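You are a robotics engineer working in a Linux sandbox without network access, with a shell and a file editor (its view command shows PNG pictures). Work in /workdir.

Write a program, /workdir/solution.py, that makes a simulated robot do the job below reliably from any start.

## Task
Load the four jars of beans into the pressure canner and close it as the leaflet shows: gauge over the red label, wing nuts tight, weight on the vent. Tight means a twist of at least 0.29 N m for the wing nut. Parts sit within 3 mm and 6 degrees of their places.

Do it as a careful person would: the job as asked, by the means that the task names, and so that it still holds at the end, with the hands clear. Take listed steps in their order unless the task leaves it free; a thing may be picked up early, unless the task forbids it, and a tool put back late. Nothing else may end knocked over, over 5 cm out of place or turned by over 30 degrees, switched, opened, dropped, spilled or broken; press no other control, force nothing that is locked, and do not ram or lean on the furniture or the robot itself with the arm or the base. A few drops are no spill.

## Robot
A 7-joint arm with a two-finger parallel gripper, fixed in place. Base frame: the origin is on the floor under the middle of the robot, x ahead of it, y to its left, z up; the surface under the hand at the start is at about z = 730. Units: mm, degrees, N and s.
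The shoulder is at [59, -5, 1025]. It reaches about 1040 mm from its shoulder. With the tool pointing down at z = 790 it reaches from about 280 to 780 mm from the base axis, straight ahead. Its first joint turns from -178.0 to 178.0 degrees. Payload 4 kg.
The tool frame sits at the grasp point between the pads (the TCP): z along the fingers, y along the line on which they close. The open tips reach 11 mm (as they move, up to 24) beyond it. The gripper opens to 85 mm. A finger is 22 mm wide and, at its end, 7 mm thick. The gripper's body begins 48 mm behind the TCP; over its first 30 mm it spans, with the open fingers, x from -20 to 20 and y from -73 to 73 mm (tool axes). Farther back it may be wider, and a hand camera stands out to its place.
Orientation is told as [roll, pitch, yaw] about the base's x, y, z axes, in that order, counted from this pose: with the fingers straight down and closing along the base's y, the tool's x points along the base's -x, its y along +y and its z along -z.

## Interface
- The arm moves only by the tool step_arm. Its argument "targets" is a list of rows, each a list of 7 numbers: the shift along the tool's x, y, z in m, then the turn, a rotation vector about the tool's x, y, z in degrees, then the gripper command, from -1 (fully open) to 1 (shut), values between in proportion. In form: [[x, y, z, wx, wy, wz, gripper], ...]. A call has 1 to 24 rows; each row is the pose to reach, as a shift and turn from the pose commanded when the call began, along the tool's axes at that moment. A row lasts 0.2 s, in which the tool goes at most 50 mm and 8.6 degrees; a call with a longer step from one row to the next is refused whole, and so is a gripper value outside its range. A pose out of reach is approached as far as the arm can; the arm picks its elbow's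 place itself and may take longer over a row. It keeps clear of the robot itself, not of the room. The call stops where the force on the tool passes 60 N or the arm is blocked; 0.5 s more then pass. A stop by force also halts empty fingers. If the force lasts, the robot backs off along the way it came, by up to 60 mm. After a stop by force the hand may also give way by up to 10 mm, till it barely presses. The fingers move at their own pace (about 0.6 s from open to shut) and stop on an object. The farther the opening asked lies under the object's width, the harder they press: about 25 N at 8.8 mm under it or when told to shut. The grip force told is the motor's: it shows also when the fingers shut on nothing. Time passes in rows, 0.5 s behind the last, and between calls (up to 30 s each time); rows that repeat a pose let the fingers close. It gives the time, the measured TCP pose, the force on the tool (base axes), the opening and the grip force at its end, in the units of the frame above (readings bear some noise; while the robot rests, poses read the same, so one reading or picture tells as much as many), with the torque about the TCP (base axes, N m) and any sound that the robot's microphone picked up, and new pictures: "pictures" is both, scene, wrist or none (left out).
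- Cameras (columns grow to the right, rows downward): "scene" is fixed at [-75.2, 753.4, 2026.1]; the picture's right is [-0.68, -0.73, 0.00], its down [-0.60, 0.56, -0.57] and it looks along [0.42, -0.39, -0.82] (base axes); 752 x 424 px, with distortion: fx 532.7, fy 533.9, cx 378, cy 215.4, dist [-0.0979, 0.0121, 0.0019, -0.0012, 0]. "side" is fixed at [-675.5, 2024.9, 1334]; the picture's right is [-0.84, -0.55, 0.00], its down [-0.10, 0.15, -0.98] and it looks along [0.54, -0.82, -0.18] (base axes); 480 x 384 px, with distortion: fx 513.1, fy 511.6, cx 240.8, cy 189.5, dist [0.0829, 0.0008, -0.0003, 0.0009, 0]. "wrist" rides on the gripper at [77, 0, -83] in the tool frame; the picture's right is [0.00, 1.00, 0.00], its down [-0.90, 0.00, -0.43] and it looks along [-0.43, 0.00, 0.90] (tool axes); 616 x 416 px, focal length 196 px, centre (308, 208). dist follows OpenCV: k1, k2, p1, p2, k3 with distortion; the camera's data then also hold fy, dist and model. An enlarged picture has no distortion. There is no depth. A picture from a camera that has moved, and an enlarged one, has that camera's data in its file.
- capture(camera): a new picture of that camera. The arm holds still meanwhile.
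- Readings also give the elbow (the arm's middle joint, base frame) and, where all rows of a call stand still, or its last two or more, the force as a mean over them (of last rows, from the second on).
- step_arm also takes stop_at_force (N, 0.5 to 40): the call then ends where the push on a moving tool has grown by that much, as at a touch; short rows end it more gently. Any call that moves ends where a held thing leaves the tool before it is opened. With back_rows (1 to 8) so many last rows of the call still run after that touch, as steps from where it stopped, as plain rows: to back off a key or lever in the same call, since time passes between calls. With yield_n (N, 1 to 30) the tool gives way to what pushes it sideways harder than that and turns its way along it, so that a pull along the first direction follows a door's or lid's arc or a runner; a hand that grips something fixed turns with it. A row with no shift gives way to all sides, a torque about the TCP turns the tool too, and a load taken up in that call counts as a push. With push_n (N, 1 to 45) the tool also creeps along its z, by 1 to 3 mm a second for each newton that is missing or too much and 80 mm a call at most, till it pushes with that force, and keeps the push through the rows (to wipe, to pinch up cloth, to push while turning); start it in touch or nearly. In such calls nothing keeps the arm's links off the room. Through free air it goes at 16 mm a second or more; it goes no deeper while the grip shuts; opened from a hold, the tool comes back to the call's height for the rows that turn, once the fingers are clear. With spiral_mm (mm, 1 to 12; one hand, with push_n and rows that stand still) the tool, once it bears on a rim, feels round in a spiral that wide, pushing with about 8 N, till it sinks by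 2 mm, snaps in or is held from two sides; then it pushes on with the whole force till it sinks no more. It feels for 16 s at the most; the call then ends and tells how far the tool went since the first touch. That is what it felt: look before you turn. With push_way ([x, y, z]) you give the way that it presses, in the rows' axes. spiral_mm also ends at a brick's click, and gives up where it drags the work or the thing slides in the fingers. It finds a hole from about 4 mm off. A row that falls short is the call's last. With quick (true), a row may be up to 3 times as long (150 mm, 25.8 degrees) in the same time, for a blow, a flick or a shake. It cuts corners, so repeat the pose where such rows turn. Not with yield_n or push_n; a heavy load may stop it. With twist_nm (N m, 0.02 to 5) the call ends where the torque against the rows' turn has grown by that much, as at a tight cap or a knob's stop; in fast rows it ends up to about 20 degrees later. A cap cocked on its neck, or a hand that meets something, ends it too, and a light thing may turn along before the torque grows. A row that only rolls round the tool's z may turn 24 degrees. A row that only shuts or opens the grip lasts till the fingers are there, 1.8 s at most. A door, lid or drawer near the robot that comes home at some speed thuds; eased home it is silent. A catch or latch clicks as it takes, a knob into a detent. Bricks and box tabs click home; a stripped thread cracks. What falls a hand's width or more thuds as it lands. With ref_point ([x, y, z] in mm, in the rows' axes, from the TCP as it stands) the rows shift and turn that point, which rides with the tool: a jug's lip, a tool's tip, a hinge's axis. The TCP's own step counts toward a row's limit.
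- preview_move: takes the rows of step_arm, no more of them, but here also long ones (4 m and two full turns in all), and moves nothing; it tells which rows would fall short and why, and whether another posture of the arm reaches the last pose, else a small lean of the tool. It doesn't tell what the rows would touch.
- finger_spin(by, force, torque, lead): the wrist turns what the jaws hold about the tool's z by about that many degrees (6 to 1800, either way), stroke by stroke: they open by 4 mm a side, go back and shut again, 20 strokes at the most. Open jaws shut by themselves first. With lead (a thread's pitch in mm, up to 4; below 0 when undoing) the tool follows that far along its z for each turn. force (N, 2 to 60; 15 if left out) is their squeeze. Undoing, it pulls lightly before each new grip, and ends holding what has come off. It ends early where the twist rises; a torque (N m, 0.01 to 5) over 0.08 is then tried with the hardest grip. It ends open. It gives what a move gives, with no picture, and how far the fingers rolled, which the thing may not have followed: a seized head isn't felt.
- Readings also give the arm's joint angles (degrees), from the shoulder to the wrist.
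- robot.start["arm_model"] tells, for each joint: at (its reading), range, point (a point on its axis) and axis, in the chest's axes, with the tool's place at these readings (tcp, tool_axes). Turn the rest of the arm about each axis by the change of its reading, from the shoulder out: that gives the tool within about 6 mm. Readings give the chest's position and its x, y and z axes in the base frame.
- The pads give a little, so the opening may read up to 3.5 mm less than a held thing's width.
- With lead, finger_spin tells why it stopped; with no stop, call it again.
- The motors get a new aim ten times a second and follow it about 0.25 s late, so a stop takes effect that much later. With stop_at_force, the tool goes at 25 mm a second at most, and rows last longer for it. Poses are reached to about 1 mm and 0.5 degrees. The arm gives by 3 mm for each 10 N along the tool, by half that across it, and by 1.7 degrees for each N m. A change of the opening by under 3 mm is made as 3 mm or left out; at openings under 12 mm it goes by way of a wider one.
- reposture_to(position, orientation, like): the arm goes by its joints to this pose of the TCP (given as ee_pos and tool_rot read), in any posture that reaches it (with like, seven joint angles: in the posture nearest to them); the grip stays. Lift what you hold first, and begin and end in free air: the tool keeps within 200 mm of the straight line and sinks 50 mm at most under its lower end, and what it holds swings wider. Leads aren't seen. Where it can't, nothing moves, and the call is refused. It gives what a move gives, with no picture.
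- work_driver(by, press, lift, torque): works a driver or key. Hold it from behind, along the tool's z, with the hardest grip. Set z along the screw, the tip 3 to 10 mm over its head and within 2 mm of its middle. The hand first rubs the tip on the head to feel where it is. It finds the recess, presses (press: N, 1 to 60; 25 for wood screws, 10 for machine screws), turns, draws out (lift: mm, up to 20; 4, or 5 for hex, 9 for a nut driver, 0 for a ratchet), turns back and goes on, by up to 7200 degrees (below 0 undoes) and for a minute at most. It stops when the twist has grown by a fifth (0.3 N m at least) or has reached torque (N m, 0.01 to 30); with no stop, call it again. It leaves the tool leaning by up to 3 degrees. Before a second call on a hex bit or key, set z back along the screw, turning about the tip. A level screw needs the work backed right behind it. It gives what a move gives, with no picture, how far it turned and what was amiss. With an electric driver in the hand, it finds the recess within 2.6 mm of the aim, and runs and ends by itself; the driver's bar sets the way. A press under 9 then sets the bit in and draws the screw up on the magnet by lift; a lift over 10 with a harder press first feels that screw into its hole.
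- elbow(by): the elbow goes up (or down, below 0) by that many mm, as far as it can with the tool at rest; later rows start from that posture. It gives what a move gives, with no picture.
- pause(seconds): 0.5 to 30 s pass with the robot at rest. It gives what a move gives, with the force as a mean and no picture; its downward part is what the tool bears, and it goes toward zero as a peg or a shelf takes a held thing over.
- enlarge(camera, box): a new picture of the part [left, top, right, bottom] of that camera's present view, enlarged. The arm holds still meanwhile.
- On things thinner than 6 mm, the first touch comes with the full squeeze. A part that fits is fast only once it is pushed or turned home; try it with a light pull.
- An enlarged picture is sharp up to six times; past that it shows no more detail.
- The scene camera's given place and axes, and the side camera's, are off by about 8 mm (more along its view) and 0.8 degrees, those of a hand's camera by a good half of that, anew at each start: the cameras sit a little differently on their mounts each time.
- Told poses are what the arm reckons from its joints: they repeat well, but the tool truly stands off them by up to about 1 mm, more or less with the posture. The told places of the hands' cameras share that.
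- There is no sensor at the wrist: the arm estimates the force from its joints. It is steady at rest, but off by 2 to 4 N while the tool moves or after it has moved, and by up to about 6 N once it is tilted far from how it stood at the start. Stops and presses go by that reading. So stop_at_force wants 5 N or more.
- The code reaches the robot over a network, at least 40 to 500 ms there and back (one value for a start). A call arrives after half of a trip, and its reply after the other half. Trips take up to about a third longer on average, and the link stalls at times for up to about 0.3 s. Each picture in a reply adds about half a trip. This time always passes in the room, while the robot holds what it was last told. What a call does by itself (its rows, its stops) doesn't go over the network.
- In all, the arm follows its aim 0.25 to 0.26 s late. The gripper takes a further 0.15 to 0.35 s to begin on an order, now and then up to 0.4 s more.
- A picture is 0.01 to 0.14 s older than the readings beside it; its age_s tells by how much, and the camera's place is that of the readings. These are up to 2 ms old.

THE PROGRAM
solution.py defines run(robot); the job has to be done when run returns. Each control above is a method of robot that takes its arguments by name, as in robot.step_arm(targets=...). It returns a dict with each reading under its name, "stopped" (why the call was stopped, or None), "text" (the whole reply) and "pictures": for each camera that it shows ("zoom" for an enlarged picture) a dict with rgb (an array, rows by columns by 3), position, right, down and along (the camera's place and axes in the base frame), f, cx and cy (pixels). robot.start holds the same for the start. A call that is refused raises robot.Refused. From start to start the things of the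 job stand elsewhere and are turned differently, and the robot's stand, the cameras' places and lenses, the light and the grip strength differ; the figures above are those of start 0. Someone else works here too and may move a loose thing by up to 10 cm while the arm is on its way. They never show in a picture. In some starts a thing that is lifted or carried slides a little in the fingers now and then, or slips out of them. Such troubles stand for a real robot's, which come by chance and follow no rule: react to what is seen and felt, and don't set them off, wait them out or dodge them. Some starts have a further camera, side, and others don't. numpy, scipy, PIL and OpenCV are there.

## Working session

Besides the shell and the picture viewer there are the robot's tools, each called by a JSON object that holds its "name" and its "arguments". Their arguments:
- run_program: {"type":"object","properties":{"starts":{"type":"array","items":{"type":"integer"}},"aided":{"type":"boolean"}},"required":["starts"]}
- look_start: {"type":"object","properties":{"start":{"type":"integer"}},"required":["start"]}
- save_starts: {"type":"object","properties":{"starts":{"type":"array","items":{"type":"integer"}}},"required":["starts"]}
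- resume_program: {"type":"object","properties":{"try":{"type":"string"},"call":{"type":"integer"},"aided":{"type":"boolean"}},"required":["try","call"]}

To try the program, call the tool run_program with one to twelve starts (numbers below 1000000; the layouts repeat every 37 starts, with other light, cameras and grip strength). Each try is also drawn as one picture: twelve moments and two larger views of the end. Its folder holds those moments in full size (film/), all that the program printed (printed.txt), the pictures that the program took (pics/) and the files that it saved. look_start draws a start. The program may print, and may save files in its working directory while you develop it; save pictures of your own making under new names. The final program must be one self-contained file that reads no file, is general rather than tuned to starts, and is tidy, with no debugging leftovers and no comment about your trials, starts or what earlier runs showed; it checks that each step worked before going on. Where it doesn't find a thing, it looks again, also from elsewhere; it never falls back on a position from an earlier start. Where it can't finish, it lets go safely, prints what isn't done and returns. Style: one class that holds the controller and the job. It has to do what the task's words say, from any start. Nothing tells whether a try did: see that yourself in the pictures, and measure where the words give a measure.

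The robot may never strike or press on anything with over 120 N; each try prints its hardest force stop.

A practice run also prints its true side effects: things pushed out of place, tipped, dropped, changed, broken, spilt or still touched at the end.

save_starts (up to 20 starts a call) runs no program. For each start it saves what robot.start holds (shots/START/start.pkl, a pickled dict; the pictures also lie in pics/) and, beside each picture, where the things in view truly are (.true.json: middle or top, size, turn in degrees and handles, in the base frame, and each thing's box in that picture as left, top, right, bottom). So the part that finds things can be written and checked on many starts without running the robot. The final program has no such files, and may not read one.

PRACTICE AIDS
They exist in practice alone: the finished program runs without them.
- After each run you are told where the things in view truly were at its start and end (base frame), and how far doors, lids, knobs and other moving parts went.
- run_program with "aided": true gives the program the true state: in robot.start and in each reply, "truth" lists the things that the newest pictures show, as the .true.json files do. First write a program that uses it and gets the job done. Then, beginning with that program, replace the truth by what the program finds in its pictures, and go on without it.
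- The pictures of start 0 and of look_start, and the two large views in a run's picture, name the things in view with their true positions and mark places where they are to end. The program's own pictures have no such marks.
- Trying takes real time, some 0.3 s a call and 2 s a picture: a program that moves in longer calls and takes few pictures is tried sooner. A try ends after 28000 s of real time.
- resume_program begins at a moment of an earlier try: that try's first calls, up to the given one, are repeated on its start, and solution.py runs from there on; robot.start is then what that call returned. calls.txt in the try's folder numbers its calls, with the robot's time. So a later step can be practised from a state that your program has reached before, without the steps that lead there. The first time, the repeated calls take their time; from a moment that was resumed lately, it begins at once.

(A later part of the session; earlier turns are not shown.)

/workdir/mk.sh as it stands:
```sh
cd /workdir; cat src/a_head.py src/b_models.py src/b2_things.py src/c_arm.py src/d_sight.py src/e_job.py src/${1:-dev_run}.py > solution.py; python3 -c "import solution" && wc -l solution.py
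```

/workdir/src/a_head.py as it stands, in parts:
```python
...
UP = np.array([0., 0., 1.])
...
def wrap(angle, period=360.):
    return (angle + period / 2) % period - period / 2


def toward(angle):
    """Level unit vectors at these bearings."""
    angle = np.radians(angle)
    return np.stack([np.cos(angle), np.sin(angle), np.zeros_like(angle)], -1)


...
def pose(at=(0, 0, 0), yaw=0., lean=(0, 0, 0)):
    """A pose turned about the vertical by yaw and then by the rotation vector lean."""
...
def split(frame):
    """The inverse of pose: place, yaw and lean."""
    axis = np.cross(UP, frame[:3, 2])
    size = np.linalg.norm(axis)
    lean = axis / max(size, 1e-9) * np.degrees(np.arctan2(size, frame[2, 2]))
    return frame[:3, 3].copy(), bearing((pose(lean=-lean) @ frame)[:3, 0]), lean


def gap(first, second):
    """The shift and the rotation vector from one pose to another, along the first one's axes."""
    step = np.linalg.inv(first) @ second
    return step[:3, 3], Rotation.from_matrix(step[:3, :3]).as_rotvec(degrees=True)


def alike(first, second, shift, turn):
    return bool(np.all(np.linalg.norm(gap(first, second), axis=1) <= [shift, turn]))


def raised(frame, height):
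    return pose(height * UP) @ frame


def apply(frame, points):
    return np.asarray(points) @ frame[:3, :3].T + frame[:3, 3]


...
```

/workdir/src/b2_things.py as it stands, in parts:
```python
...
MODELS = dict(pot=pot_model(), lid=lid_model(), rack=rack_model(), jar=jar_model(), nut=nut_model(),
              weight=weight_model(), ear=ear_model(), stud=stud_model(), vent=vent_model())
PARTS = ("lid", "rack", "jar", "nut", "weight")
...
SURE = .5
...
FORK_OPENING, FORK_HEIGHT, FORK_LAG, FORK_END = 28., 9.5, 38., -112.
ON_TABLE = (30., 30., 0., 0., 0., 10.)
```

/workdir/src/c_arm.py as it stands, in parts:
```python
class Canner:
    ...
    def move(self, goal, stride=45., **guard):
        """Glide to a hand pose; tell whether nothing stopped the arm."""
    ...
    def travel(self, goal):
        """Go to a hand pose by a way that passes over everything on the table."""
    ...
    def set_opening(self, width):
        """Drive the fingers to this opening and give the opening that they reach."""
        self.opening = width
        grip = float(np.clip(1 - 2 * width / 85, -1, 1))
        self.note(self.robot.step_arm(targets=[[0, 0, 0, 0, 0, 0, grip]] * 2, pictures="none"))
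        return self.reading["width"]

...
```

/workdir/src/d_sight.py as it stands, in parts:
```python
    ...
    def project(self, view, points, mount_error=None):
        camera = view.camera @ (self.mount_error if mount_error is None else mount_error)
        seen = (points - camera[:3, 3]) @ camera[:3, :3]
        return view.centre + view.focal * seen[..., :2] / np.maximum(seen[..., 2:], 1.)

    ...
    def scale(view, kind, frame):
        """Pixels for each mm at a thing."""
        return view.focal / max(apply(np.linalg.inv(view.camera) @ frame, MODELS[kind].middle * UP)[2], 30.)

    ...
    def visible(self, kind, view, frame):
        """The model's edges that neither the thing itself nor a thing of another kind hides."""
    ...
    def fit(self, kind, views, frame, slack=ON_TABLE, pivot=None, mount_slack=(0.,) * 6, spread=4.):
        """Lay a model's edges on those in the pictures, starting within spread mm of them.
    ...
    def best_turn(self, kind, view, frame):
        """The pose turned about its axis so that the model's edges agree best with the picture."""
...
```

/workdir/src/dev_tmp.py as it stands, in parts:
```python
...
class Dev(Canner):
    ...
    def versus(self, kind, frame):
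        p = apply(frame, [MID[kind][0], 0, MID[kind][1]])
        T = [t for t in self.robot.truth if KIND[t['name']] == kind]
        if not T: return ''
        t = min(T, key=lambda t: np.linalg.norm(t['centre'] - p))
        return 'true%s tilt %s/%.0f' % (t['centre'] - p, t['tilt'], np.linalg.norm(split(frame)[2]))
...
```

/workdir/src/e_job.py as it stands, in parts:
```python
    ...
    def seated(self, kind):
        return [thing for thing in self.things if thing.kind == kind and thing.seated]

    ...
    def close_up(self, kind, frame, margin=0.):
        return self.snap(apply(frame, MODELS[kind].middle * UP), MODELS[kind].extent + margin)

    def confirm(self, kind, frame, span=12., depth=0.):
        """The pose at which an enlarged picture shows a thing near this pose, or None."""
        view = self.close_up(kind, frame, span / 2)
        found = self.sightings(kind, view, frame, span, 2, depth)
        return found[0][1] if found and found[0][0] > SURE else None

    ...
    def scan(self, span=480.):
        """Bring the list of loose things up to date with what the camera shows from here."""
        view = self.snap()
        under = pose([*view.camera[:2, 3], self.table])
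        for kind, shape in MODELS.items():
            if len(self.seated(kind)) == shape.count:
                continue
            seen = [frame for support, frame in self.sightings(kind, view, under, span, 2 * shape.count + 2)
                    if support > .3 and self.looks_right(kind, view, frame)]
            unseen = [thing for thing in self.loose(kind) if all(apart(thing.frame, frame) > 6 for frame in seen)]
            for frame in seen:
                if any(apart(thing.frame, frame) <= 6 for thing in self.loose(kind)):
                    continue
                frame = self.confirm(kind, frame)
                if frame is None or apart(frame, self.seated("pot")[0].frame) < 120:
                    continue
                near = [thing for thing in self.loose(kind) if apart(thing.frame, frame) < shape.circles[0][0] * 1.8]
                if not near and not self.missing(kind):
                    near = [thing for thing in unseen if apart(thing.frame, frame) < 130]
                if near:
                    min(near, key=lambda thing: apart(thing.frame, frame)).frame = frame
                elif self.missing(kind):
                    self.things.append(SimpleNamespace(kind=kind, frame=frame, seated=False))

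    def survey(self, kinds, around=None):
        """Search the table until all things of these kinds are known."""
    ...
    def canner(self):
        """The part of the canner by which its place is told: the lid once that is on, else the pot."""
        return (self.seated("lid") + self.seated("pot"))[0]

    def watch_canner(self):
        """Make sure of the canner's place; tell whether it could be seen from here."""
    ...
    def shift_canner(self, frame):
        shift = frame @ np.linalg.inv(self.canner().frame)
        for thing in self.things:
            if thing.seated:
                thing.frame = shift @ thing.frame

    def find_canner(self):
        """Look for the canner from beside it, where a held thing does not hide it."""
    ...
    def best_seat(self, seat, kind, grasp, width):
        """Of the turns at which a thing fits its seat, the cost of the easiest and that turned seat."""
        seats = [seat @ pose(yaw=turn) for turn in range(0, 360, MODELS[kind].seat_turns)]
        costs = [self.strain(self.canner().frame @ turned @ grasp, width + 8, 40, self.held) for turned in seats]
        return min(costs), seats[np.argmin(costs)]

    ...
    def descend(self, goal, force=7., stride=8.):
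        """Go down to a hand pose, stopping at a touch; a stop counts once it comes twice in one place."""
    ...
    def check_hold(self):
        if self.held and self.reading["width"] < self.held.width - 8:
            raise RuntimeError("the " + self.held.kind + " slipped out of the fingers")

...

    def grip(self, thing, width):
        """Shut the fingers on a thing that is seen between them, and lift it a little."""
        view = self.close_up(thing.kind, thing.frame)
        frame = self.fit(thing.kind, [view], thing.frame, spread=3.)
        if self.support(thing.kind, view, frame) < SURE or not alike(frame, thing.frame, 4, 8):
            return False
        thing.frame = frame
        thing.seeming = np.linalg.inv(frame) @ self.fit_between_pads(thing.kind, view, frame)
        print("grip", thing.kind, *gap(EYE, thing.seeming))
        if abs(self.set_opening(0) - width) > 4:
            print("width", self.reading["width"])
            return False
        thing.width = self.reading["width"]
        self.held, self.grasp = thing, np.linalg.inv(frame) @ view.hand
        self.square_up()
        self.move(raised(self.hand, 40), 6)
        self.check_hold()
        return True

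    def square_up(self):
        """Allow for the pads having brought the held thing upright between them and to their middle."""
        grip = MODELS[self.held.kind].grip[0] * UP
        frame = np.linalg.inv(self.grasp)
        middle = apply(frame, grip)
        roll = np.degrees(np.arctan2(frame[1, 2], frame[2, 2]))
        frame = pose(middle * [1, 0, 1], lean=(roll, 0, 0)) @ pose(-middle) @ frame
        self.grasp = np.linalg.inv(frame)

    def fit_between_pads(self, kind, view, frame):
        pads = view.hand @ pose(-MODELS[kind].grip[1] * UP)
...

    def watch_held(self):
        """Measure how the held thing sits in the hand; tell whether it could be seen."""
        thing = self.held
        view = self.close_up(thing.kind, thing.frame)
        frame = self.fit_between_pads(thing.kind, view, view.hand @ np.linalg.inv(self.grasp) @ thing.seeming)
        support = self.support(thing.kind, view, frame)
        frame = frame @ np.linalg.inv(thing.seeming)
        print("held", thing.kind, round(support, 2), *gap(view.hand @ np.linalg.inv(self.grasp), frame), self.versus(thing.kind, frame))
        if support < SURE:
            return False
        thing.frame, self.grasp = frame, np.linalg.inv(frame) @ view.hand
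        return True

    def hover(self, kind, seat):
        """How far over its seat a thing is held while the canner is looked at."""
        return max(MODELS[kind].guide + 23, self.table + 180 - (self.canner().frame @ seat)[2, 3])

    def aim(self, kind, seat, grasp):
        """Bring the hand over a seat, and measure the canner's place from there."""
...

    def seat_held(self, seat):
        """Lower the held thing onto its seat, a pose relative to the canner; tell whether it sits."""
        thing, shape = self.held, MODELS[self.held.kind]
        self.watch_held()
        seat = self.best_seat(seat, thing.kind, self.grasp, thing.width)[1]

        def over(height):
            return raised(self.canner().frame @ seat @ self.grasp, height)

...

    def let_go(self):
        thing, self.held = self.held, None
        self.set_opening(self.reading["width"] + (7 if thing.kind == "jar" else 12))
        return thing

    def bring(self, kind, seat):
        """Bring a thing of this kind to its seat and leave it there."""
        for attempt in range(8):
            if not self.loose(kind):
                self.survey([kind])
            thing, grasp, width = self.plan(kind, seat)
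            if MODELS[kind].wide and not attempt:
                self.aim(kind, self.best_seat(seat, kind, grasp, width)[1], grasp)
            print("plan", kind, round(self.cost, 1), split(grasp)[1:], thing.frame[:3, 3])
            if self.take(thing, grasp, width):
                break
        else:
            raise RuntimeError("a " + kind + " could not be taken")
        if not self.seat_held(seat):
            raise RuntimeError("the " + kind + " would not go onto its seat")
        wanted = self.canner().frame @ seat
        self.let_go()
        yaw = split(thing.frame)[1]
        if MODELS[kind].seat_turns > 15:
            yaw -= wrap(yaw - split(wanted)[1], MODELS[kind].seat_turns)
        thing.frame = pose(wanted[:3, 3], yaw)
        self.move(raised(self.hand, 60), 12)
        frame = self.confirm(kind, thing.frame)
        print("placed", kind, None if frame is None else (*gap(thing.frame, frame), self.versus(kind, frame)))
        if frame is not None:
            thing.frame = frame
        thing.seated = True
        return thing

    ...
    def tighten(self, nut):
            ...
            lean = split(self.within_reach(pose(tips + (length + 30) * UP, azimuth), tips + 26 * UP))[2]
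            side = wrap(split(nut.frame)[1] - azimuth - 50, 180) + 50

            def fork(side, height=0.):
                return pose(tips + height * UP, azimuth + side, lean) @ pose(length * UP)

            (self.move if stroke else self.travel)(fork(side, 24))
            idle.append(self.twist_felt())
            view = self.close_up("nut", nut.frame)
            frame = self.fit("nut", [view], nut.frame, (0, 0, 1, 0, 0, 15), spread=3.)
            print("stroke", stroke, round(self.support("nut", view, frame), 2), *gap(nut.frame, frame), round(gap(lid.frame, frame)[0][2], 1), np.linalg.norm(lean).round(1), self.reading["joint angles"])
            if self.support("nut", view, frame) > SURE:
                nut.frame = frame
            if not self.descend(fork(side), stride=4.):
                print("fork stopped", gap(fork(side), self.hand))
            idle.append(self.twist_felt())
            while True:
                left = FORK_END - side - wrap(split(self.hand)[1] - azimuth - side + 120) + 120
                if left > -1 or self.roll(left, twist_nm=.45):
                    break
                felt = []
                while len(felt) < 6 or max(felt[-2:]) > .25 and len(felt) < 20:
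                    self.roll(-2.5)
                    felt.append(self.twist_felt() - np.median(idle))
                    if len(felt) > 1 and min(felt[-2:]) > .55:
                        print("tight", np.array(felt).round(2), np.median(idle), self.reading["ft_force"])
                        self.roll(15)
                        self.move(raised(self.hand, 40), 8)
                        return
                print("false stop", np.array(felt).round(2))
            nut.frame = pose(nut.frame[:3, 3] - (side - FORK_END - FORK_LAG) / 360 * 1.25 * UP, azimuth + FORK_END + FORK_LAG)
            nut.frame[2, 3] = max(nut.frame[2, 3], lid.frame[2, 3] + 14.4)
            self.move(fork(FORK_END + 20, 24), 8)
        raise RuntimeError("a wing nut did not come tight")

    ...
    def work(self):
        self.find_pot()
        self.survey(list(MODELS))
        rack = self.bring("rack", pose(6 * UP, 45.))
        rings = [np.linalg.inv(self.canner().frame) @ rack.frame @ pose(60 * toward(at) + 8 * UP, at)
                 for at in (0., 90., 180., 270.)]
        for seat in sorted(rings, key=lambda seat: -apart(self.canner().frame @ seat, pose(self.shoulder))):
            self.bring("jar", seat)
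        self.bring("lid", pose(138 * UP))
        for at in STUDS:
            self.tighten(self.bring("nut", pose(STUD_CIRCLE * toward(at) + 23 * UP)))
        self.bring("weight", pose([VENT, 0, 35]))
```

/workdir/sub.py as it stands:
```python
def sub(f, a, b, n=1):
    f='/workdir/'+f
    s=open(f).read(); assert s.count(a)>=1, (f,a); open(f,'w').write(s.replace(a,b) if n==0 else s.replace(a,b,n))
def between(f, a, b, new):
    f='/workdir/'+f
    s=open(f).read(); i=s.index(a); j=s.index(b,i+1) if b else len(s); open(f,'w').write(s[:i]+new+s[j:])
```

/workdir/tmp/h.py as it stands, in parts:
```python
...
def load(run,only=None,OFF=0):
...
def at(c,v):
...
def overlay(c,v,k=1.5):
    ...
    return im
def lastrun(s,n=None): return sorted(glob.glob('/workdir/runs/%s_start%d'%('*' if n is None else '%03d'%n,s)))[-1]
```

```bash
cd /workdir && cat > /tmp/p2.py <<'E'
import sys; sys.path.insert(0,'/workdir')
from sub import *
f='src/e_job.py'
sub(f,'''        for kind, shape in MODELS.items():
            if len(self.seated(kind)) == shape.count:''','''        for kind in PARTS:
            shape = MODELS[kind]
            if len(self.seated(kind)) == shape.count:''')
sub(f,'self.survey(list(MODELS))','self.survey(PARTS)')
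between(f,'    def grip(self, thing, width):','    def square_up','''    def grip(self, thing, width):
        """Shut the fingers on a thing, measure how it sits between them and lift it a little."""
        if abs(self.set_opening(0) - width) > 4:
            print("width", self.reading["width"])
            return False
        view = self.close_up(thing.kind, thing.frame)
        frame = self.fit(thing.kind, [view], thing.frame, spread=3.)
        print("grip", thing.kind, round(self.support(thing.kind, view, frame), 2), *gap(thing.frame, frame), self.versus(thing.kind, frame))
        if self.support(thing.kind, view, frame) < SURE or not alike(frame, thing.frame, 4, 8):
            return False
        thing.frame, thing.width = frame, self.reading["width"]
        thing.seeming = np.linalg.inv(frame) @ self.fit_between_pads(thing.kind, view, frame)
        self.held, self.grasp = thing, np.linalg.inv(frame) @ view.hand
        self.square_up()
        self.move(raised(self.hand, 40), 6)
        self.check_hold()
        return True

''')
between(f,'    def watch_held(self):','    def hover','''    def watch_held(self):
        """Measure anew how the held thing sits in the hand, if the picture shows that it has slid."""
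        thing = self.held
        self.check_hold()
        view = self.close_up(thing.kind, thing.frame)
        before = view.hand @ np.linalg.inv(self.grasp) @ thing.seeming
        after = self.fit_between_pads(thing.kind, view, before)
        points = self.visible(thing.kind, view, before)[:, :3]
        shifts = self.project(view, apply(after, points)) - self.project(view, apply(before, points))
        slide = np.sqrt((shifts ** 2).sum(1).mean()) / self.scale(view, thing.kind, before)
        support = self.support(thing.kind, view, after)
        print("held", thing.kind, round(support, 2), "slide", round(slide, 2), *gap(before, after), self.versus(thing.kind, view.hand @ np.linalg.inv(self.grasp)))
        if support > SURE and slide > MODELS[thing.kind].extent / 200:
            thing.frame = after @ np.linalg.inv(thing.seeming)
            self.grasp = np.linalg.inv(thing.frame) @ view.hand

''')
between(f,'    def seat_held(self, seat):','    def let_go','''    def aim_at_post(self, seat):
        """The seat, corrected by a look at its stud or vent while the held thing is drawn back from it."""
        shape = MODELS[self.held.kind]

        def stand_back(height):
            hand = raised(self.canner().frame @ seat @ self.grasp, height)
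            return pose(-35 * toward(split(hand)[1])) @ hand

        def post():
            return self.canner().frame @ pose(seat[:3, 3] * [1, 1, 0])

        for _ in range(3):
            self.travel(stand_back(70))
            self.watch_held()
            if shape.post == "stud":
                ear = self.confirm("ear", post())
                if ear is not None:
                    print("ear", gap(post(), ear)[0])
                    self.shift_canner(pose(ear[:3, 3] - post()[:3, 3]) @ self.canner().frame)
                    break
            elif self.watch_canner():
                break
            print("post not seen")
            self.find_canner()
        else:
            raise RuntimeError("the " + shape.post + " was not to be seen")
        self.move(stand_back(shape.guide + 12), 15)
        view = self.close_up(shape.post, post())
        frame = self.fit("ear", [view], post(), (2, 2, 0, 0, 0, 0), spread=2.) if shape.post == "stud" else post()
        print("ear2", gap(post(), frame)[0])
        frame = self.fit(shape.post, [view], frame, (.6, .6, 0, 0, 0, 0), spread=1.)
        print("post", round(self.support(shape.post, view, frame), 2), gap(post(), frame)[0])
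        return pose(gap(post(), frame)[0]) @ seat

    def seat_held(self, seat):
        """Lower the held thing onto its seat, a pose relative to the canner; tell whether it sits."""
        thing, shape = self.held, MODELS[self.held.kind]
        self.watch_held()
        seat = target = self.best_seat(seat, thing.kind, self.grasp, thing.width)[1]

        def over(height):
            return pose(offset * toward(split(self.hand)[1] + way) + height * UP) @ self.canner().frame @ target @ self.grasp

        entry = shape.guide + 8
        for attempt, (offset, way) in enumerate(SEARCH):
            if attempt % 5 == 0 and shape.post:
                target = self.aim_at_post(seat)
            elif attempt % 5 == 0:
                if shape.wide:
                    self.find_canner()
                    self.travel(over(self.hover(thing.kind, seat)))
                else:
                    self.aim(thing.kind, seat, self.grasp)
                self.watch_held()
                self.move(over(self.hover(thing.kind, seat)), 10)
                self.descend(over(entry))
            self.move(over(entry), 8)
            self.watch_held()
            self.move(over(entry - 4), 2)
            self.descend(over(-3), stride=2.5 if shape.guide < 40 else 8.)
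            self.watch_held()
            left = gap(self.canner().frame @ target, thing.frame)
            print("seat", thing.kind, attempt, *left, self.reading["ft_force"])
            if left[0][2] < 1.8:
                return self.canner().frame @ target
            self.move(raised(self.hand, entry - left[0][2]), 4)
        return None

''')
sub(f,'''        if not self.seat_held(seat):
            raise RuntimeError("the " + kind + " would not go onto its seat")
        wanted = self.canner().frame @ seat
''','''        wanted = self.seat_held(seat)
        if wanted is None:
            raise RuntimeError("the " + kind + " would not go onto its seat")
''')
sub(f,'''            view = self.close_up("nut", nut.frame)
            frame = self.fit("nut", [view], nut.frame, (0, 0, 1, 0, 0, 15), spread=3.)
            print("stroke", stroke, round(self.support("nut", view, frame), 2), *gap(nut.frame, frame), round(gap(lid.frame, frame)[0][2], 1), np.linalg.norm(lean).round(1), self.reading["joint angles"])
''','''            view = self.close_up("nut", nut.frame)
            frame = self.fit("nut", [view], self.best_turn("nut", view, nut.frame), (.3, .3, .3, 0, 0, 15), spread=3.)
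            print("stroke", stroke, round(self.support("nut", view, frame), 2), *gap(nut.frame, frame), round(gap(lid.frame, frame)[0][2], 1), np.linalg.norm(lean).round(1), self.versus("nut", frame))
''')
sub(f,'''            if self.support("nut", view, frame) > SURE:
                nut.frame = frame
''','''            if self.support("nut", view, frame) > SURE:
                nut.frame = frame
                tips = apply(frame, FORK_HEIGHT * UP)
                side += wrap(split(frame)[1] - azimuth - side, 180)
                self.move(fork(side, 20))
''')
sub(f,'lid.frame[2, 3] + 14.4','lid.frame[2, 3] + 15')
f='src/b2_things.py'
sub(f,'ON_TABLE = ','''SEARCH = ((0, 0), (0, 0), (.7, 0), (.7, 180), (.7, 90), (0, 0), (.7, 270), (1.4, 0), (1.4, 180), (1.2, 45), (0, 0),
          (1.2, 135), (1.2, 225), (1.2, 315))
ON_TABLE = ''')
E
python3 /tmp/p2.py; sh mk.sh
```

```text
1215 solution.py
```

{"name": "run_program", "arguments": {"starts": [0,3,5], "aided": true}}

```text
start 0: the program ran to its end; ended at 1512 s after 724 calls; force stops 0; side effects: none; picture: runs/026_start0/film.png
truly, at the start (base frame, mm): canner pot middle [577.0, 65.0, 813.0], turned -90.0 degrees; jar rack middle [585.0, 339.0, 792.0], turned -86.0 degrees; bean jar middle [437.0, 503.0, 782.0], turned 96.0 degrees; bean jar middle [399.0, 99.0, 782.0], turned -88.0 degrees; bean jar middle [388.0, 329.0, 782.0], turned 128.0 degrees; bean jar middle [388.0, 215.0, 782.0], turned 66.0 degrees; canner lid middle [616.0, -240.0, 768.0], turned -101.0 degrees; vent weight middle [375.0, -274.0, 750.0], turned -52.0 degrees; wing nut middle [414.0, -49.0, 742.0], turned 86.0 degrees; wing nut middle [353.0, -100.0, 742.0], turned -166.0 degrees; wing nut middle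 [421.0, -160.0, 742.0], turned 42.0 degrees
truly, at the end (base frame, mm): canner pot middle [576.0, 64.0, 813.0], turned -91.0 degrees; jar rack middle [560.0, 64.0, 798.0], turned -91.0 degrees; bean jar middle [601.0, 21.0, 796.0], turned -10.0 degrees; bean jar middle [515.0, 21.0, 796.0], turned -28.0 degrees; bean jar middle [604.0, 107.0, 796.0], turned 126.0 degrees; bean jar middle [518.0, 106.0, 796.0], turned -10.0 degrees; canner lid middle [576.0, 64.0, 906.0], turned -91.0 degrees; vent weight middle [621.0, 64.0, 923.0], turned -6.0 degrees; wing nut middle [491.0, -50.0, 895.0], turned 171.0 degrees; wing nut middle [691.0, 63.0, 895.0], turned 154.0 degrees; wing nut middle [493.0, 180.0, 895.0], turned -3.0 degrees
DONE 1511.7

start 3: the program ran to its end; ended at 171 s after 109 calls; force stops 0; side effects: none; picture: runs/026_start3/film.png
truly, at the start (base frame, mm): canner pot middle [468.0, 372.0, 813.0], turned -40.0 degrees; jar rack middle [283.0, 565.0, 792.0], turned -47.0 degrees; bean jar middle [87.0, 601.0, 782.0], turned -165.0 degrees; bean jar middle [56.0, 470.0, 782.0], turned 99.0 degrees; bean jar middle [159.0, 382.0, 782.0], turned -28.0 degrees; bean jar middle [251.0, 318.0, 782.0], turned -20.0 degrees; canner lid middle [747.0, 153.0, 768.0], turned -91.0 degrees; vent weight middle [612.0, -63.0, 750.0], turned 36.0 degrees; wing nut middle [309.0, 269.0, 742.0], turned -161.0 degrees; wing nut middle [415.0, 124.0, 742.0], turned 3.0 degrees; wing nut middle [544.0, 38.0, 742.0], turned 156.0 degrees
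truly, at the end (base frame, mm): canner pot middle [468.0, 372.0, 813.0], turned -40.0 degrees; jar rack middle [283.0, 565.0, 792.0], turned -47.0 degrees; bean jar middle [87.0, 601.0, 782.0], turned -165.0 degrees; bean jar middle [56.0, 470.0, 782.0], turned 99.0 degrees; bean jar middle [159.0, 382.0, 782.0], turned -28.0 degrees; bean jar middle [251.0, 318.0, 782.0], turned -20.0 degrees; canner lid middle [747.0, 153.0, 768.0], turned -91.0 degrees; vent weight middle [612.0, -63.0, 750.0], turned 36.0 degrees; wing nut middle [309.0, 269.0, 742.0], turned -161.0 degrees; wing nut middle [415.0, 124.0, 742.0], turned 3.0 degrees; wing nut middle [544.0, 38.0, 742.0], turned 156.0 degrees
FAILED not found: jar, nut, weight 169.8

start 5: the program ran to its end; ended at 1406 s after 726 calls; force stops 0; side effects: none; picture: runs/026_start5/film.png
truly, at the start (base frame, mm): canner pot middle [510.0, 472.0, 813.0], turned -49.0 degrees; jar rack middle [252.0, 714.0, 792.0], turned -124.0 degrees; bean jar middle [38.0, 639.0, 782.0], turned 30.0 degrees; bean jar middle [144.0, 553.0, 782.0], turned -46.0 degrees; bean jar middle [238.0, 487.0, 782.0], turned -41.0 degrees; bean jar middle [289.0, 417.0, 782.0], turned 25.0 degrees; canner lid middle [752.0, 272.0, 768.0], turned -130.0 degrees; vent weight middle [693.0, 21.0, 750.0], turned -141.0 degrees; wing nut middle [545.0, 195.0, 742.0], turned 104.0 degrees; wing nut middle [360.0, 346.0, 742.0], turned -11.0 degrees; wing nut middle [537.0, 106.0, 742.0], turned 119.0 degrees
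truly, at the end (base frame, mm): canner pot middle [510.0, 472.0, 813.0], turned -49.0 degrees; jar rack middle [496.0, 461.0, 798.0], turned -139.0 degrees; bean jar middle [500.0, 520.0, 796.0], turned 26.0 degrees; bean jar middle [492.0, 400.0, 796.0], turned -35.0 degrees; bean jar middle [434.0, 466.0, 796.0], turned -120.0 degrees; bean jar middle [555.0, 455.0, 796.0], turned -41.0 degrees; canner lid middle [511.0, 472.0, 906.0], turned -49.0 degrees; vent weight middle [545.0, 502.0, 923.0], turned -106.0 degrees; wing nut middle [371.0, 504.0, 895.0], turned 21.0 degrees; wing nut middle [521.0, 329.0, 895.0], turned 20.0 degrees; wing nut middle [597.0, 547.0, 895.0], turned -160.0 degrees
DONE 1405.6
```

```bash
cd /workdir && cp -r src /tmp/src_bak2; grep -v stroke runs/026_start0/dev.txt | cut -c1-150; grep stroke runs/026_start0/dev.txt | cut -c1-130 | head -15; cat runs/026_start0/printed.txt | head; ls runs/026_start0
```

```text
  56 plan rack 0.4 (np.float64(59.99999999999999), array([0., 0., 0.])) [585.5 339.2 729.8]
  67 grip rack 0.82 [-0.4 -0.4  0. ] [ 0.  0. -0.] true[ 1.2 -0.6  0.2] tilt 0/0
  69 held rack 0.81 slide 0.11 [0. 0. 0.] [-0.1 -0.2 -0. ] true[ 0.5 -0.8  0.6] tilt 0/0
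  73 canner [-0.6 -2.4  0. ] 0.3
  76 held rack 0.77 slide 0.11 [-0.1 -0.  -0.2] [-0.1 -0.1 -0. ] true[ 1.1 -1.1 -0. ] tilt 0/0
  80 held rack 0.77 slide 0.15 [-0.1 -0.1 -0.3] [-0.2 -0.  -0. ] true[ 1.  -0.5 -0.1] tilt 0/0
  84 held rack 0.82 slide 0.5 [-0.5 -0.2 -0.1] [-0.2  0.  -0. ] true[ 0.  -0.5  0.4] tilt 0/0
  84 seat rack 0 [ 1.1  0.8 -0.1] [ 0.2 -0.1  0.1] [-0.1, -1.0, 4.5]
  87 release true[ 0.1 -0.4  0.3] tilt 0/0 true[ 0.1 -0.4  0.3] tilt 0/0
  89 placed rack (array([0.5, 0.8, 0. ]), array([0. , 0. , 0.1]), 'true[ 0.3 -0.9  0.2] tilt 0/0')
  89 plan jar 2.9 (np.float64(45.0), array([ 8.5, -8.5,  0. ])) [387.6 330.1 729.8]
 100 grip jar 0.86 [-0.7  0.6  0. ] [0.  0.  0.1] true[ 0.5 -0.8  0.2] tilt 0/0
 102 held jar 0.85 slide 0.78 [-0.5  0.3 -0.1] [-0.1 -0.   0. ] true[ 0.4 -0.4 -0.1] tilt 0/0
 107 held jar 0.83 slide 0.21 [-0.5  0.8  0. ] [ 0.4  0.3 -0.5] true[ 0.8 -1.2  0.4] tilt 0/0
 112 held jar 0.78 slide 0.22 [-0.2  0.8  0. ] [ 0.4  0.2 -0.4] true[ 0.6 -0.9  0.3] tilt 0/0
 116 held jar 0.79 slide 0.28 [ 0.5 -0.2  0.2] [-0.2 -0.1  0.2] true[ 0.4 -0.5  0.2] tilt 0/0
 116 seat jar 0 [1.9 0.4 0.2] [ 0.  -0.4 -0.2] [-1.1, 0.2, 6.5]
 119 release true[-0.  -0.5  0. ] tilt 0/0 true[-0.  -0.5  0. ] tilt 0/0
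 121 placed jar (array([0.8, 0.3, 0. ]), array([0. , 0. , 0.3]), 'true[ 0.8 -0.5  0.2] tilt 0/0')
 121 plan jar 3.2 (np.float64(59.99999999999999), array([10.4, -6. ,  0. ])) [437.  500.3 729.8]
 131 grip jar 0.85 [-0.9  0.   0. ] [0.  0.  0.1] true[ 1.  -0.4  0.2] tilt 0/0
 133 held jar 0.84 slide 1.69 [-2.1  1.5  0.2] [ 0.4  0.4 -1. ] true[-0.3  0.1  0.3] tilt 0/0
 141 held jar 0.83 slide 0.77 [0.8 4.1 0.8] [ 2.5 -0.4 -0.8] true[-1.1 -2.2 -0.5] tilt 1/0
 146 held jar 0.78 slide 0.84 [-0.8 -4.  -0.3] [-2.6  0.4  0.8] true[-3.3 -1.1 -0.9] tilt 3/0
 150 held jar 0.77 slide 0.13 [ 0.3 -0.3  0. ] [-0.1 -0.2  0.2] true[-1.8 -2.  -0.4] tilt 0/0
 150 seat jar 0 [-0.4  0.7  0.5] [0.2 0.3 0.1] [-1.1, -1.4, 8.4]
 153 release true[-1.6 -1.8 -0.3] tilt 0/0 true[-1.6 -1.8 -0.3] tilt 0/0
 155 placed jar (array([0.4, 0.1, 0. ]), array([0. , 0. , 0.2]), 'true[-1.1 -1.4  0.2] tilt 0/0')
 155 plan jar 3.2 (np.float64(29.999999999999996), array([-4. ,  6.9,  0. ])) [387.7 216.4 729.8]
 166 grip jar 0.89 [-1.2  0.5  0. ] [ 0.   0.  -0.1] true[ 1.5 -1.3  0.2] tilt 0/0
 168 held jar 0.88 slide 1.68 [-0.3  0.4 -0. ] [-0.5 -0.3 -0.7] true[0.6 0.1 0.2] tilt 1/0
 174 held jar 0.8 slide 0.5 [2.3 1.6 0.3] [ 0.9 -1.3  0.1] true[-0.3 -2.7  0.2] tilt 0/0
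 179 held jar 0.84 slide 0.15 [0.8 0.4 0.4] [ 0.1 -0.2 -0.1] true[-1.3 -1.6  0.5] tilt 2/1
 183 held jar 0.88 slide 0.41 [-0.2 -0.6 -0.1] [-0.2 -0.2 -0.2] true[-0.4 -2.2  0.2] tilt 0/0
 183 seat jar 0 [ 0.1 -0.2 -0. ] [-0.2  0.1 -0.2] [-1.1, -0.4, 6.2]
 186 release true[ 0.1 -2.4  0.2] tilt 0/0 true[ 0.1 -2.4  0.2] tilt 0/0
 188 placed jar (array([1. , 0.2, 0. ]), array([ 0. ,  0. , -0.1]), 'true[-0.4 -1.7  0.2] tilt 0/0')
 188 plan jar 3.0 (np.float64(-14.999999999999996), array([ 2.1,  7.7, -0. ])) [397.5 100.7 729.8]
 198 grip jar 0.58 [-0.4  0.4  0. ] [ 0.  0. -0.] true[ 0.8 -1.5  0.2] tilt 0/0
 200 held jar 0.85 slide 3.0 [-2.4 -0.1  0.7] [ 0.6  3.7 -0.2] true[-0.  -2.  -0.6] tilt 0/0
 206 held jar 0.77 slide 0.75 [ 3.6 -1.6  0.8] [-0.9 -1.8 -0.3] true[-0.2 -1.  -0.8] tilt 4/0
 211 held jar 0.8 slide 0.21 [ 0.4  0.5 -0. ] [ 0.3 -0.2  0.3] true[-1.8 -2.3 -2. ] tilt 2/0
 215 held jar 0.86 slide 1.32 [-5.2  2.1 -0.3] [1.2 3.2 0.2] true[-2.1 -2.8 -1.1] tilt 0/0
 215 seat jar 0 [-5.1  1.9  0.8] [1.  3.3 0.3] [0.3, 0.4, -1.4]
 218 release true[-0.2 -1.5 -0.5] tilt 0/3 true[-0.2 -1.5 -0.5] tilt 0/3
 220 placed jar (array([-2.8,  1. ,  0. ]), array([ 0. ,  0. , -0.1]), 'true[ 0.2 -1.   0.2] tilt 0/0')
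 224 plan lid 2.9 (np.float64(-90.00000000000001), array([0., 0., 0.])) [ 598.  -234.8  729.8]
 235 grip lid 0.75 [0.9 0.2 0. ] [ 0.   0.  -0.1] true[-0.2 -1.6  0.2] tilt 0/0
 237 held lid 0.74 slide 0.35 [ 0.3 -0.  -0. ] [ 0.1  0.1 -0.1] true[ 0.5 -1.1  1.3] tilt 0/0
 242 canner [ 1.6 -0.4  0. ] 0.6
 245 held lid 0.7 slide 0.57 [ 0.3 -0.2 -0.4] [-0.4 -0.1 -0. ] true[ 0.7 -1.1  1.2] tilt 0/0
 249 held lid 0.74 slide 0.61 [ 0.3 -0.2 -0.5] [-0.3 -0.1 -0.1] true[ 0.7 -1.7  1.1] tilt 0/0
 253 held lid 0.64 slide 0.57 [ 0.3 -0.1 -0.5] [-0.  -0.1 -0.1] true[ 0.2 -1.3  0. ] tilt 0/0
 253 seat lid 0 [-0.  -0.5 -0.1] [-0.1 -0.   0. ] [-1.5, -0.9, -3.6]
 256 release true[ 0.2 -1.1  0.3] tilt 0/0 true[ 0.2 -1.1  0.3] tilt 0/0
 258 placed lid (array([0.6, 0.1, 0. ]), array([ 0. ,  0. , -0.2]), 'true[-0.5 -1.6  0.2] tilt 0/0')
 258 plan nut 1.2 (np.float64(0.0), array([0., 4., 0.])) [352.8 -96.7 729.8]
 270 grip nut 0.68 [-0.6  1.6  0. ] [ 0.   0.  -0.4] true[ 0.8 -1.8  0.2] tilt 0/0
 272 held nut 0.73 slide 0.78 [-0.1  0.8 -0.1] [-0.1  0.2 -0.5] true[ 0.8 -0.3  0.3] tilt 0/0
 276 held nut 0.69 slide 0.05 [ 0.1 -0.   0.1] [-0.  -0.2  0.2] true[ 0.4 -1.9  0.5] tilt 0/0
 277 ear [-0.7  0.6  0. ]
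 279 ear2 [-0.2  0.2  0. ]
 279 post 0.32 [-0.8  0.8  0. ]
 281 held nut 0.67 slide 0.08 [-0.1 -0.  -0.2] [-0.1 -0.3  0.1] true[ 1.1 -1.4  0.2] tilt 0/0
 284 held nut 0.67 slide 0.2 [ 0.1 -0.   0.2] [-0.   0.2 -0.7] true[ 0.6 -1.4 -0.1] tilt 0/0
 284 seat nut 0 [-0.3  0.8 -0.8] [ 0.1  0.1 -0.2] [-3.3, 1.0, 5.4]
 287 release true[ 0.8 -1.3 -0. ] tilt 0/0 true[ 0.8 -1.3 -0. ] tilt 0/0
 289 placed nut (array([0.2, 0.9, 0. ]), array([ 0. ,  0. , -0.7]), 'true[ 0.2 -1.4 -0.8] tilt 0/0')
 394   STOP 755.9 stopped in row 1: the held thing left the tool; the commanded pose is now the measured one
 395   STOP 757.1 stopped in row 1: the held thing left the tool; the commanded pose is now the measured one
 397   STOP 759.7 stopped in row 1: the held thing left the tool; the commanded pose is now the measured one
 399 tight [ 0.1  0.5  0.6 -0.2 -0.1  0.6  0.3  0.8  0.9] 0.15011619394726386 [-1.7, -0.7, 3.9]
 400   STOP 762.7 stopped in row 2: the held thing left the tool; the commanded pose is now the measured one
 401 plan nut 1.2 (np.float64(0.0), array([0., 0., 0.])) [ 421.9 -158.   729.8]
 413 grip nut 0.63 [-0.8  0.6  0. ] [0.  0.  0.6] true[ 1.  -0.8  0.2] tilt 0/0
 415 held nut 0.68 slide 0.69 [-0.4  0.8 -0.4] [ 0.4  0.1 -0.2] true[-0.3 -0.5  0.4] tilt 1/1
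 419 held nut 0.65 slide 0.09 [ 0.4 -0.   0.4] [-0.  -0.4 -0.3] true[ 0.7 -1.2  0.4] tilt 0/0
 420 ear [-0.9 -1.2  0. ]
 422 ear2 [-0.4  0.1  0. ]
 422 post 0.71 [-1.9 -0.5  0. ]
 424 held nut 0.68 slide 0.2 [0.4 0.  0.6] [-0.1  0.5 -0.4] true[ 1.3 -1.7  0.3] tilt 0/0
 428 held nut 0.65 slide 0.11 [0.1 0.1 0.1] [ 0.   0.1 -0.4] true[ 1.5 -1.5  0.7] tilt 0/0
 428 seat nut 0 [-0.1 -0.2  3.5] [-0.1 -0.2 -0. ] [-0.7, -1.2, 2.0]
 431 held nut 0.64 slide 0.22 [0.2 0.1 0.5] [ 0.   0.8 -0.3] true[ 1.3 -1.7  0.2] tilt 0/0
 434 held nut 0.63 slide 0.26 [0.4 0.  0.6] [-0.1  0.7 -0.5] true[ 0.6 -1.6  0.2] tilt 0/0
 434 seat nut 1 [ 0.3  0.2 -0.4] [ 0.3  0.9 -0.1] [-0.6, -1.0, 6.2]
 437 release true[ 0.1 -1.8 -0.4] tilt 0/1 true[ 0.1 -1.8 -0.4] tilt 0/1
 439 placed nut (array([0.2, 0. , 0. ]), array([0. , 0. , 0.2]), 'true[ 0.2 -1.6 -0.8] tilt 0/0')
 544 tight [0.  0.  0.7 0.7] 0.10014468195880291 [1.4, -0.2, 0.0]
 545   STOP 1111.6 stopped in row 2: the held thing left the tool; the commanded pose is now the measured one
 546 plan nut 11.5 (np.float64(160.0), array([-2.7, -7.5,  0. ])) [414.2 -46.4 729.8]
 558 grip nut 0.72 [ 0.6 -0.4  0. ] [0.  0.  1.4] true[-1.6 -1.2  0.2] tilt 0/0
 560 held nut 0.69 slide 0.81 [-0.  -0.6  0.1] [ 0.1 -0.9 -1.3] true[-1.6 -1.9  0.3] tilt 0/0
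 566 held nut 0.69 slide 0.28 [-0.8  0.3  0.6] [0.1 0.6 0.8] true[ 0.6 -2.   0.1] tilt 1/0
 567 ear [1.5 0.  0. ]
 569 ear2 [-0.4 -0.3  0. ]
 569 post 0.76 [ 0.2 -0.2  0. ]
 571 held nut 0.6 slide 0.32 [ 0.5 -0.3 -0.2] [-0.3 -0.6 -1.1] true[-0.9 -1.3 -0.4] tilt 0/0
 575 held nut 0.59 slide 0.19 [ 0.3  0.1 -0.2] [ 0.4 -0.9  0.1] true[-0.  -1.4 -0.6] tilt 0/0
 575 seat nut 0 [-0.2  0.1 -0.1] [0.1 0.1 0.1] [-1.2, 0.0, 8.1]
 578 release true[-0.3 -1.3 -0.6] tilt 0/0 true[-0.3 -1.3 -0.6] tilt 0/0
 580 placed nut (array([-0.4, -0.1,  0. ]), array([0. , 0. , 0.8]), 'true[-0.5 -1.6 -0.8] tilt 0/0')
 686   STOP 1458.2 stopped in row 1: the held thing left the tool; the commanded pose is now the measured one
 691 tight [0.  0.5 0.3 0.7 0.5 0.5 0.9 0.9] 0.11943189596876658 [1.9, -1.7, 1.2]
 692   STOP 1463.6 stopped in row 2: the held thing left the tool; the commanded pose is now the measured one
 693 plan weight 0.2 (np.float64(-45.000000000000014), array([0., 0., 0.])) [ 376.7 -272.5  729.8]
 704 grip weight 0.66 [0.7 0.7 0. ] [ 0.   0.  -0.4] true[-1.2 -1.7  0.2] tilt 0/0
 706 held weight 0.76 slide 0.73 [0.5 0.4 0.6] [ 0.2  0.6 -0.1] true[-0.1 -1.8  0.5] tilt 0/0
 711 held weight 0.7 slide 0.18 [ 0.3 -0.2  0.7] [ 0.4  0.2 -0.6] true[-0.1 -1.6 -0.5] tilt 1/0
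 714 ear2 [0. 0. 0.]
 714 post 0.67 [-0.9 -0.   0. ]
 716 held weight 0.72 slide 0.14 [-0.1  0.1 -0.2] [0.1 0.1 0.4] true[ 0.  -1.8  0.2] tilt 1/1
 719 held weight 0.8 slide 0.16 [-0.1  0.1 -0.3] [-0.   0.   0.2] true[ 0.2 -2.  -0.3] tilt 1/0
 719 seat weight 0 [0.8 0.2 0.6] [-0.1 -0.2 -0.3] [1.3, -1.3, 5.9]
 722 release true[ 0.1 -2.  -0.4] tilt 1/0 true[ 0.1 -1.  -0.4] tilt 1/0
 724 placed weight (array([0.9, 1. , 0. ]), array([ 0. ,  0. , -8.2]), 'true[ 0.5 -1.7  0.2] tilt 1/0')
DONE
 292 stroke 0 0.68 [-0.1 -0.  -0. ] [0. 0. 0.] 23.0 0.0 true[ 0.3 -1.3 -0.8] tilt 0/0
 299 stroke 1 0.77 [ 0.7 -0.4  0.5] [0.  0.  1.3] 23.2 0.0 true[ 0.5 -0.6 -1. ] tilt 0/0
 307 stroke 2 0.73 [ 0.2 -0.3 -0. ] [ 0.  0. -2.] 22.6 0.0 true[ 0.7 -0.3 -0.4] tilt 0/0
 315 stroke 3 0.73 [ 0.1  0.3 -0.2] [ 0.   0.  -1.5] 21.8 0.0 true[ 0.4 -0.3 -0.6] tilt 0/0
 323 stroke 4 0.75 [ 0.1 -0.2  0.1] [0.  0.  1.3] 21.2 0.0 true[ 0.5 -0.1 -1. ] tilt 0/0
 331 stroke 5 0.76 [0.2 0.  0. ] [ 0.  0. -1.] 20.6 0.0 true[ 0.4  0.1 -0.4] tilt 0/0
 339 stroke 6 0.72 [-0.1  0.1 -0.2] [ 0.   0.  -1.3] 19.8 0.0 true[ 0.3 -0.1 -0.6] tilt 0/0
 347 stroke 7 0.71 [0.3 0.  0.2] [ 0.   0.  -3.5] 19.4 0.0 true[ 0.2  0.1 -1.1] tilt 0/0
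 355 stroke 8 0.73 [-0.2 -0.1 -0.1] [ 0.   0.  -2.9] 18.6 0.0 true[ 0.3  0.  -0.4] tilt 0/0
 363 stroke 9 0.71 [-0.1  0.1 -0.1] [0.  0.  1.4] 17.9 0.0 true[ 0.2 -0.1 -0.7] tilt 0/0
 371 stroke 10 0.69 [ 0.1 -0.2  0.1] [0.  0.  0.7] 17.4 0.0 true[ 0.4  0.1 -0.2] tilt 0/0
 379 stroke 11 0.7 [-0.2 -0.1 -0. ] [ 0.   0.  -1.3] 16.7 0.0 true[ 0.6 -0.1 -0.5] tilt 0/0
 387 stroke 12 0.67 [ 0.1 -0.1  0.3] [ 0.   0.  -0.4] 16.4 0.0 true[ 0.6  0.  -1.2] tilt 0/0
 442 stroke 0 0.69 [ 0.1  0.1 -0.1] [0.  0.  0.1] 22.9 0.0 true[ 0.2 -1.7 -0.7] tilt 0/0
 449 stroke 1 0.73 [ 1.  -0.5  0.6] [0. 0. 1.] 23.3 0.0 true[ 0.  -0.6 -1.1] tilt 0/0
DONE 1511.7
calls.txt
dev.txt
film
film.png
log.json
pics
printed.txt
solution.py
```

View /workdir/runs/026_start0/film.png

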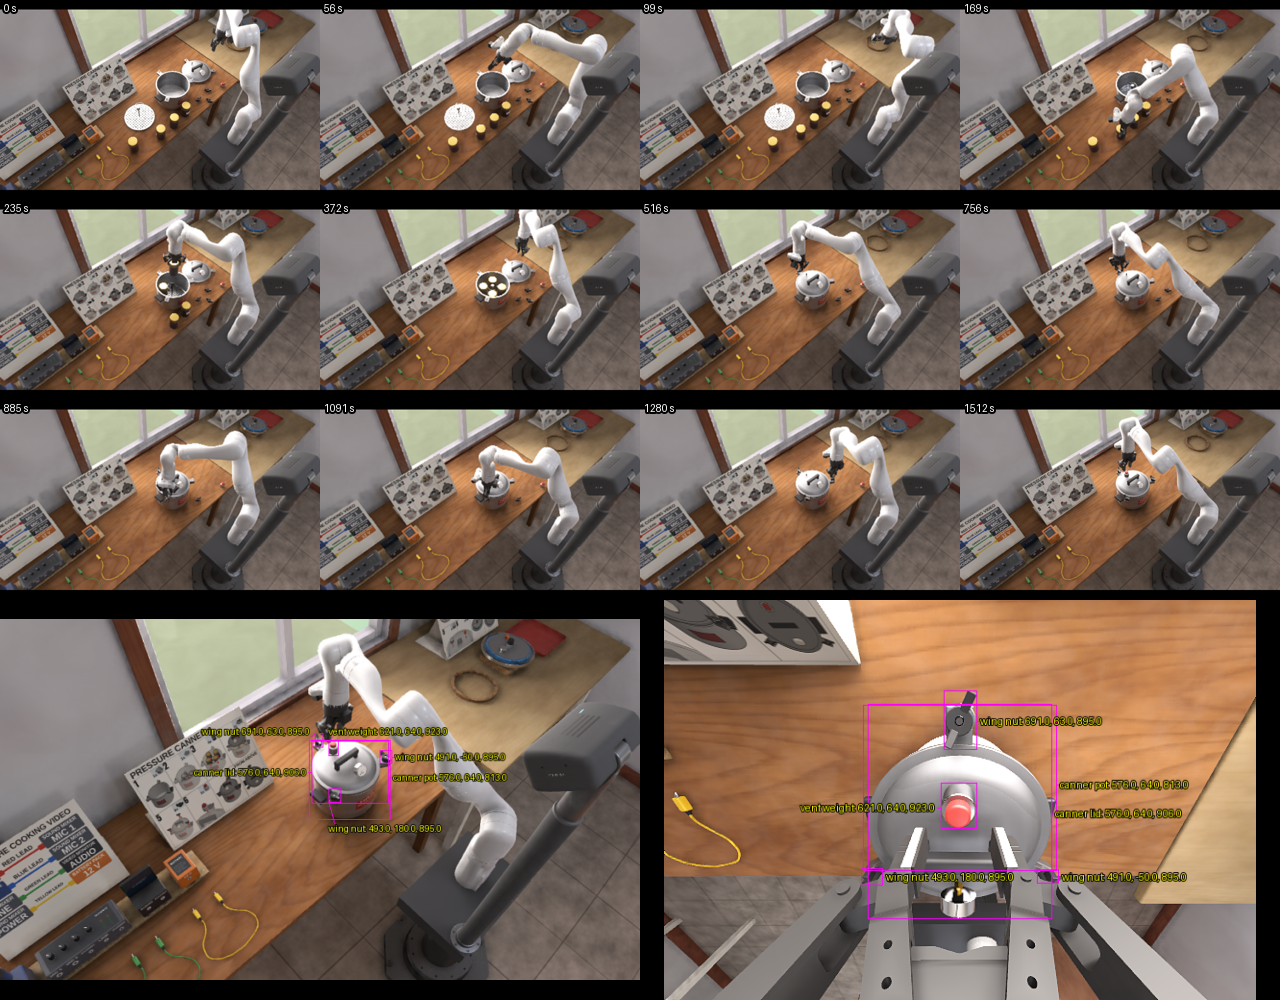

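```bash
cd /workdir/tmp && cat > t7.py <<'E'
from h import *
c,V,T=load(lastrun(3,26))
print([ (v.log['call'],v.tag.split()[0]) for v in V][:30]); at(c,V[-1]); print(c.white,c.wood,[t.kind for t in c.things])
S=[v for v in V if v.tag.startswith('scan')]
cv2.imwrite('a.png',np.vstack([np.hstack([overlay(c,v,1) for v in (V[0],V[1],V[2])]),np.hstack([overlay(c,v,1) for v in S[:3]])]))
E
python3 t7.py
```

```text
[(2, 'find_pot'), (5, 'close_up'), (8, 'close_up'), (12, 'close_up'), (16, 'close_up'), (19, 'close_up'), (22, 'scan'), (23, 'close_up'), (24, 'close_up'), (25, 'close_up'), (26, 'close_up'), (27, 'close_up'), (28, 'close_up'), (29, 'close_up'), (31, 'scan'), (32, 'close_up'), (33, 'close_up'), (34, 'close_up'), (36, 'scan'), (37, 'close_up'), (38, 'close_up'), (39, 'close_up'), (40, 'close_up'), (43, 'scan'), (44, 'close_up'), (45, 'close_up'), (48, 'scan'), (49, 'close_up'), (50, 'close_up'), (51, 'close_up')]
[0.01 0.04] [0.03 0.03] ['pot', 'rack', 'nut', 'jar', 'lid', 'jar']
```

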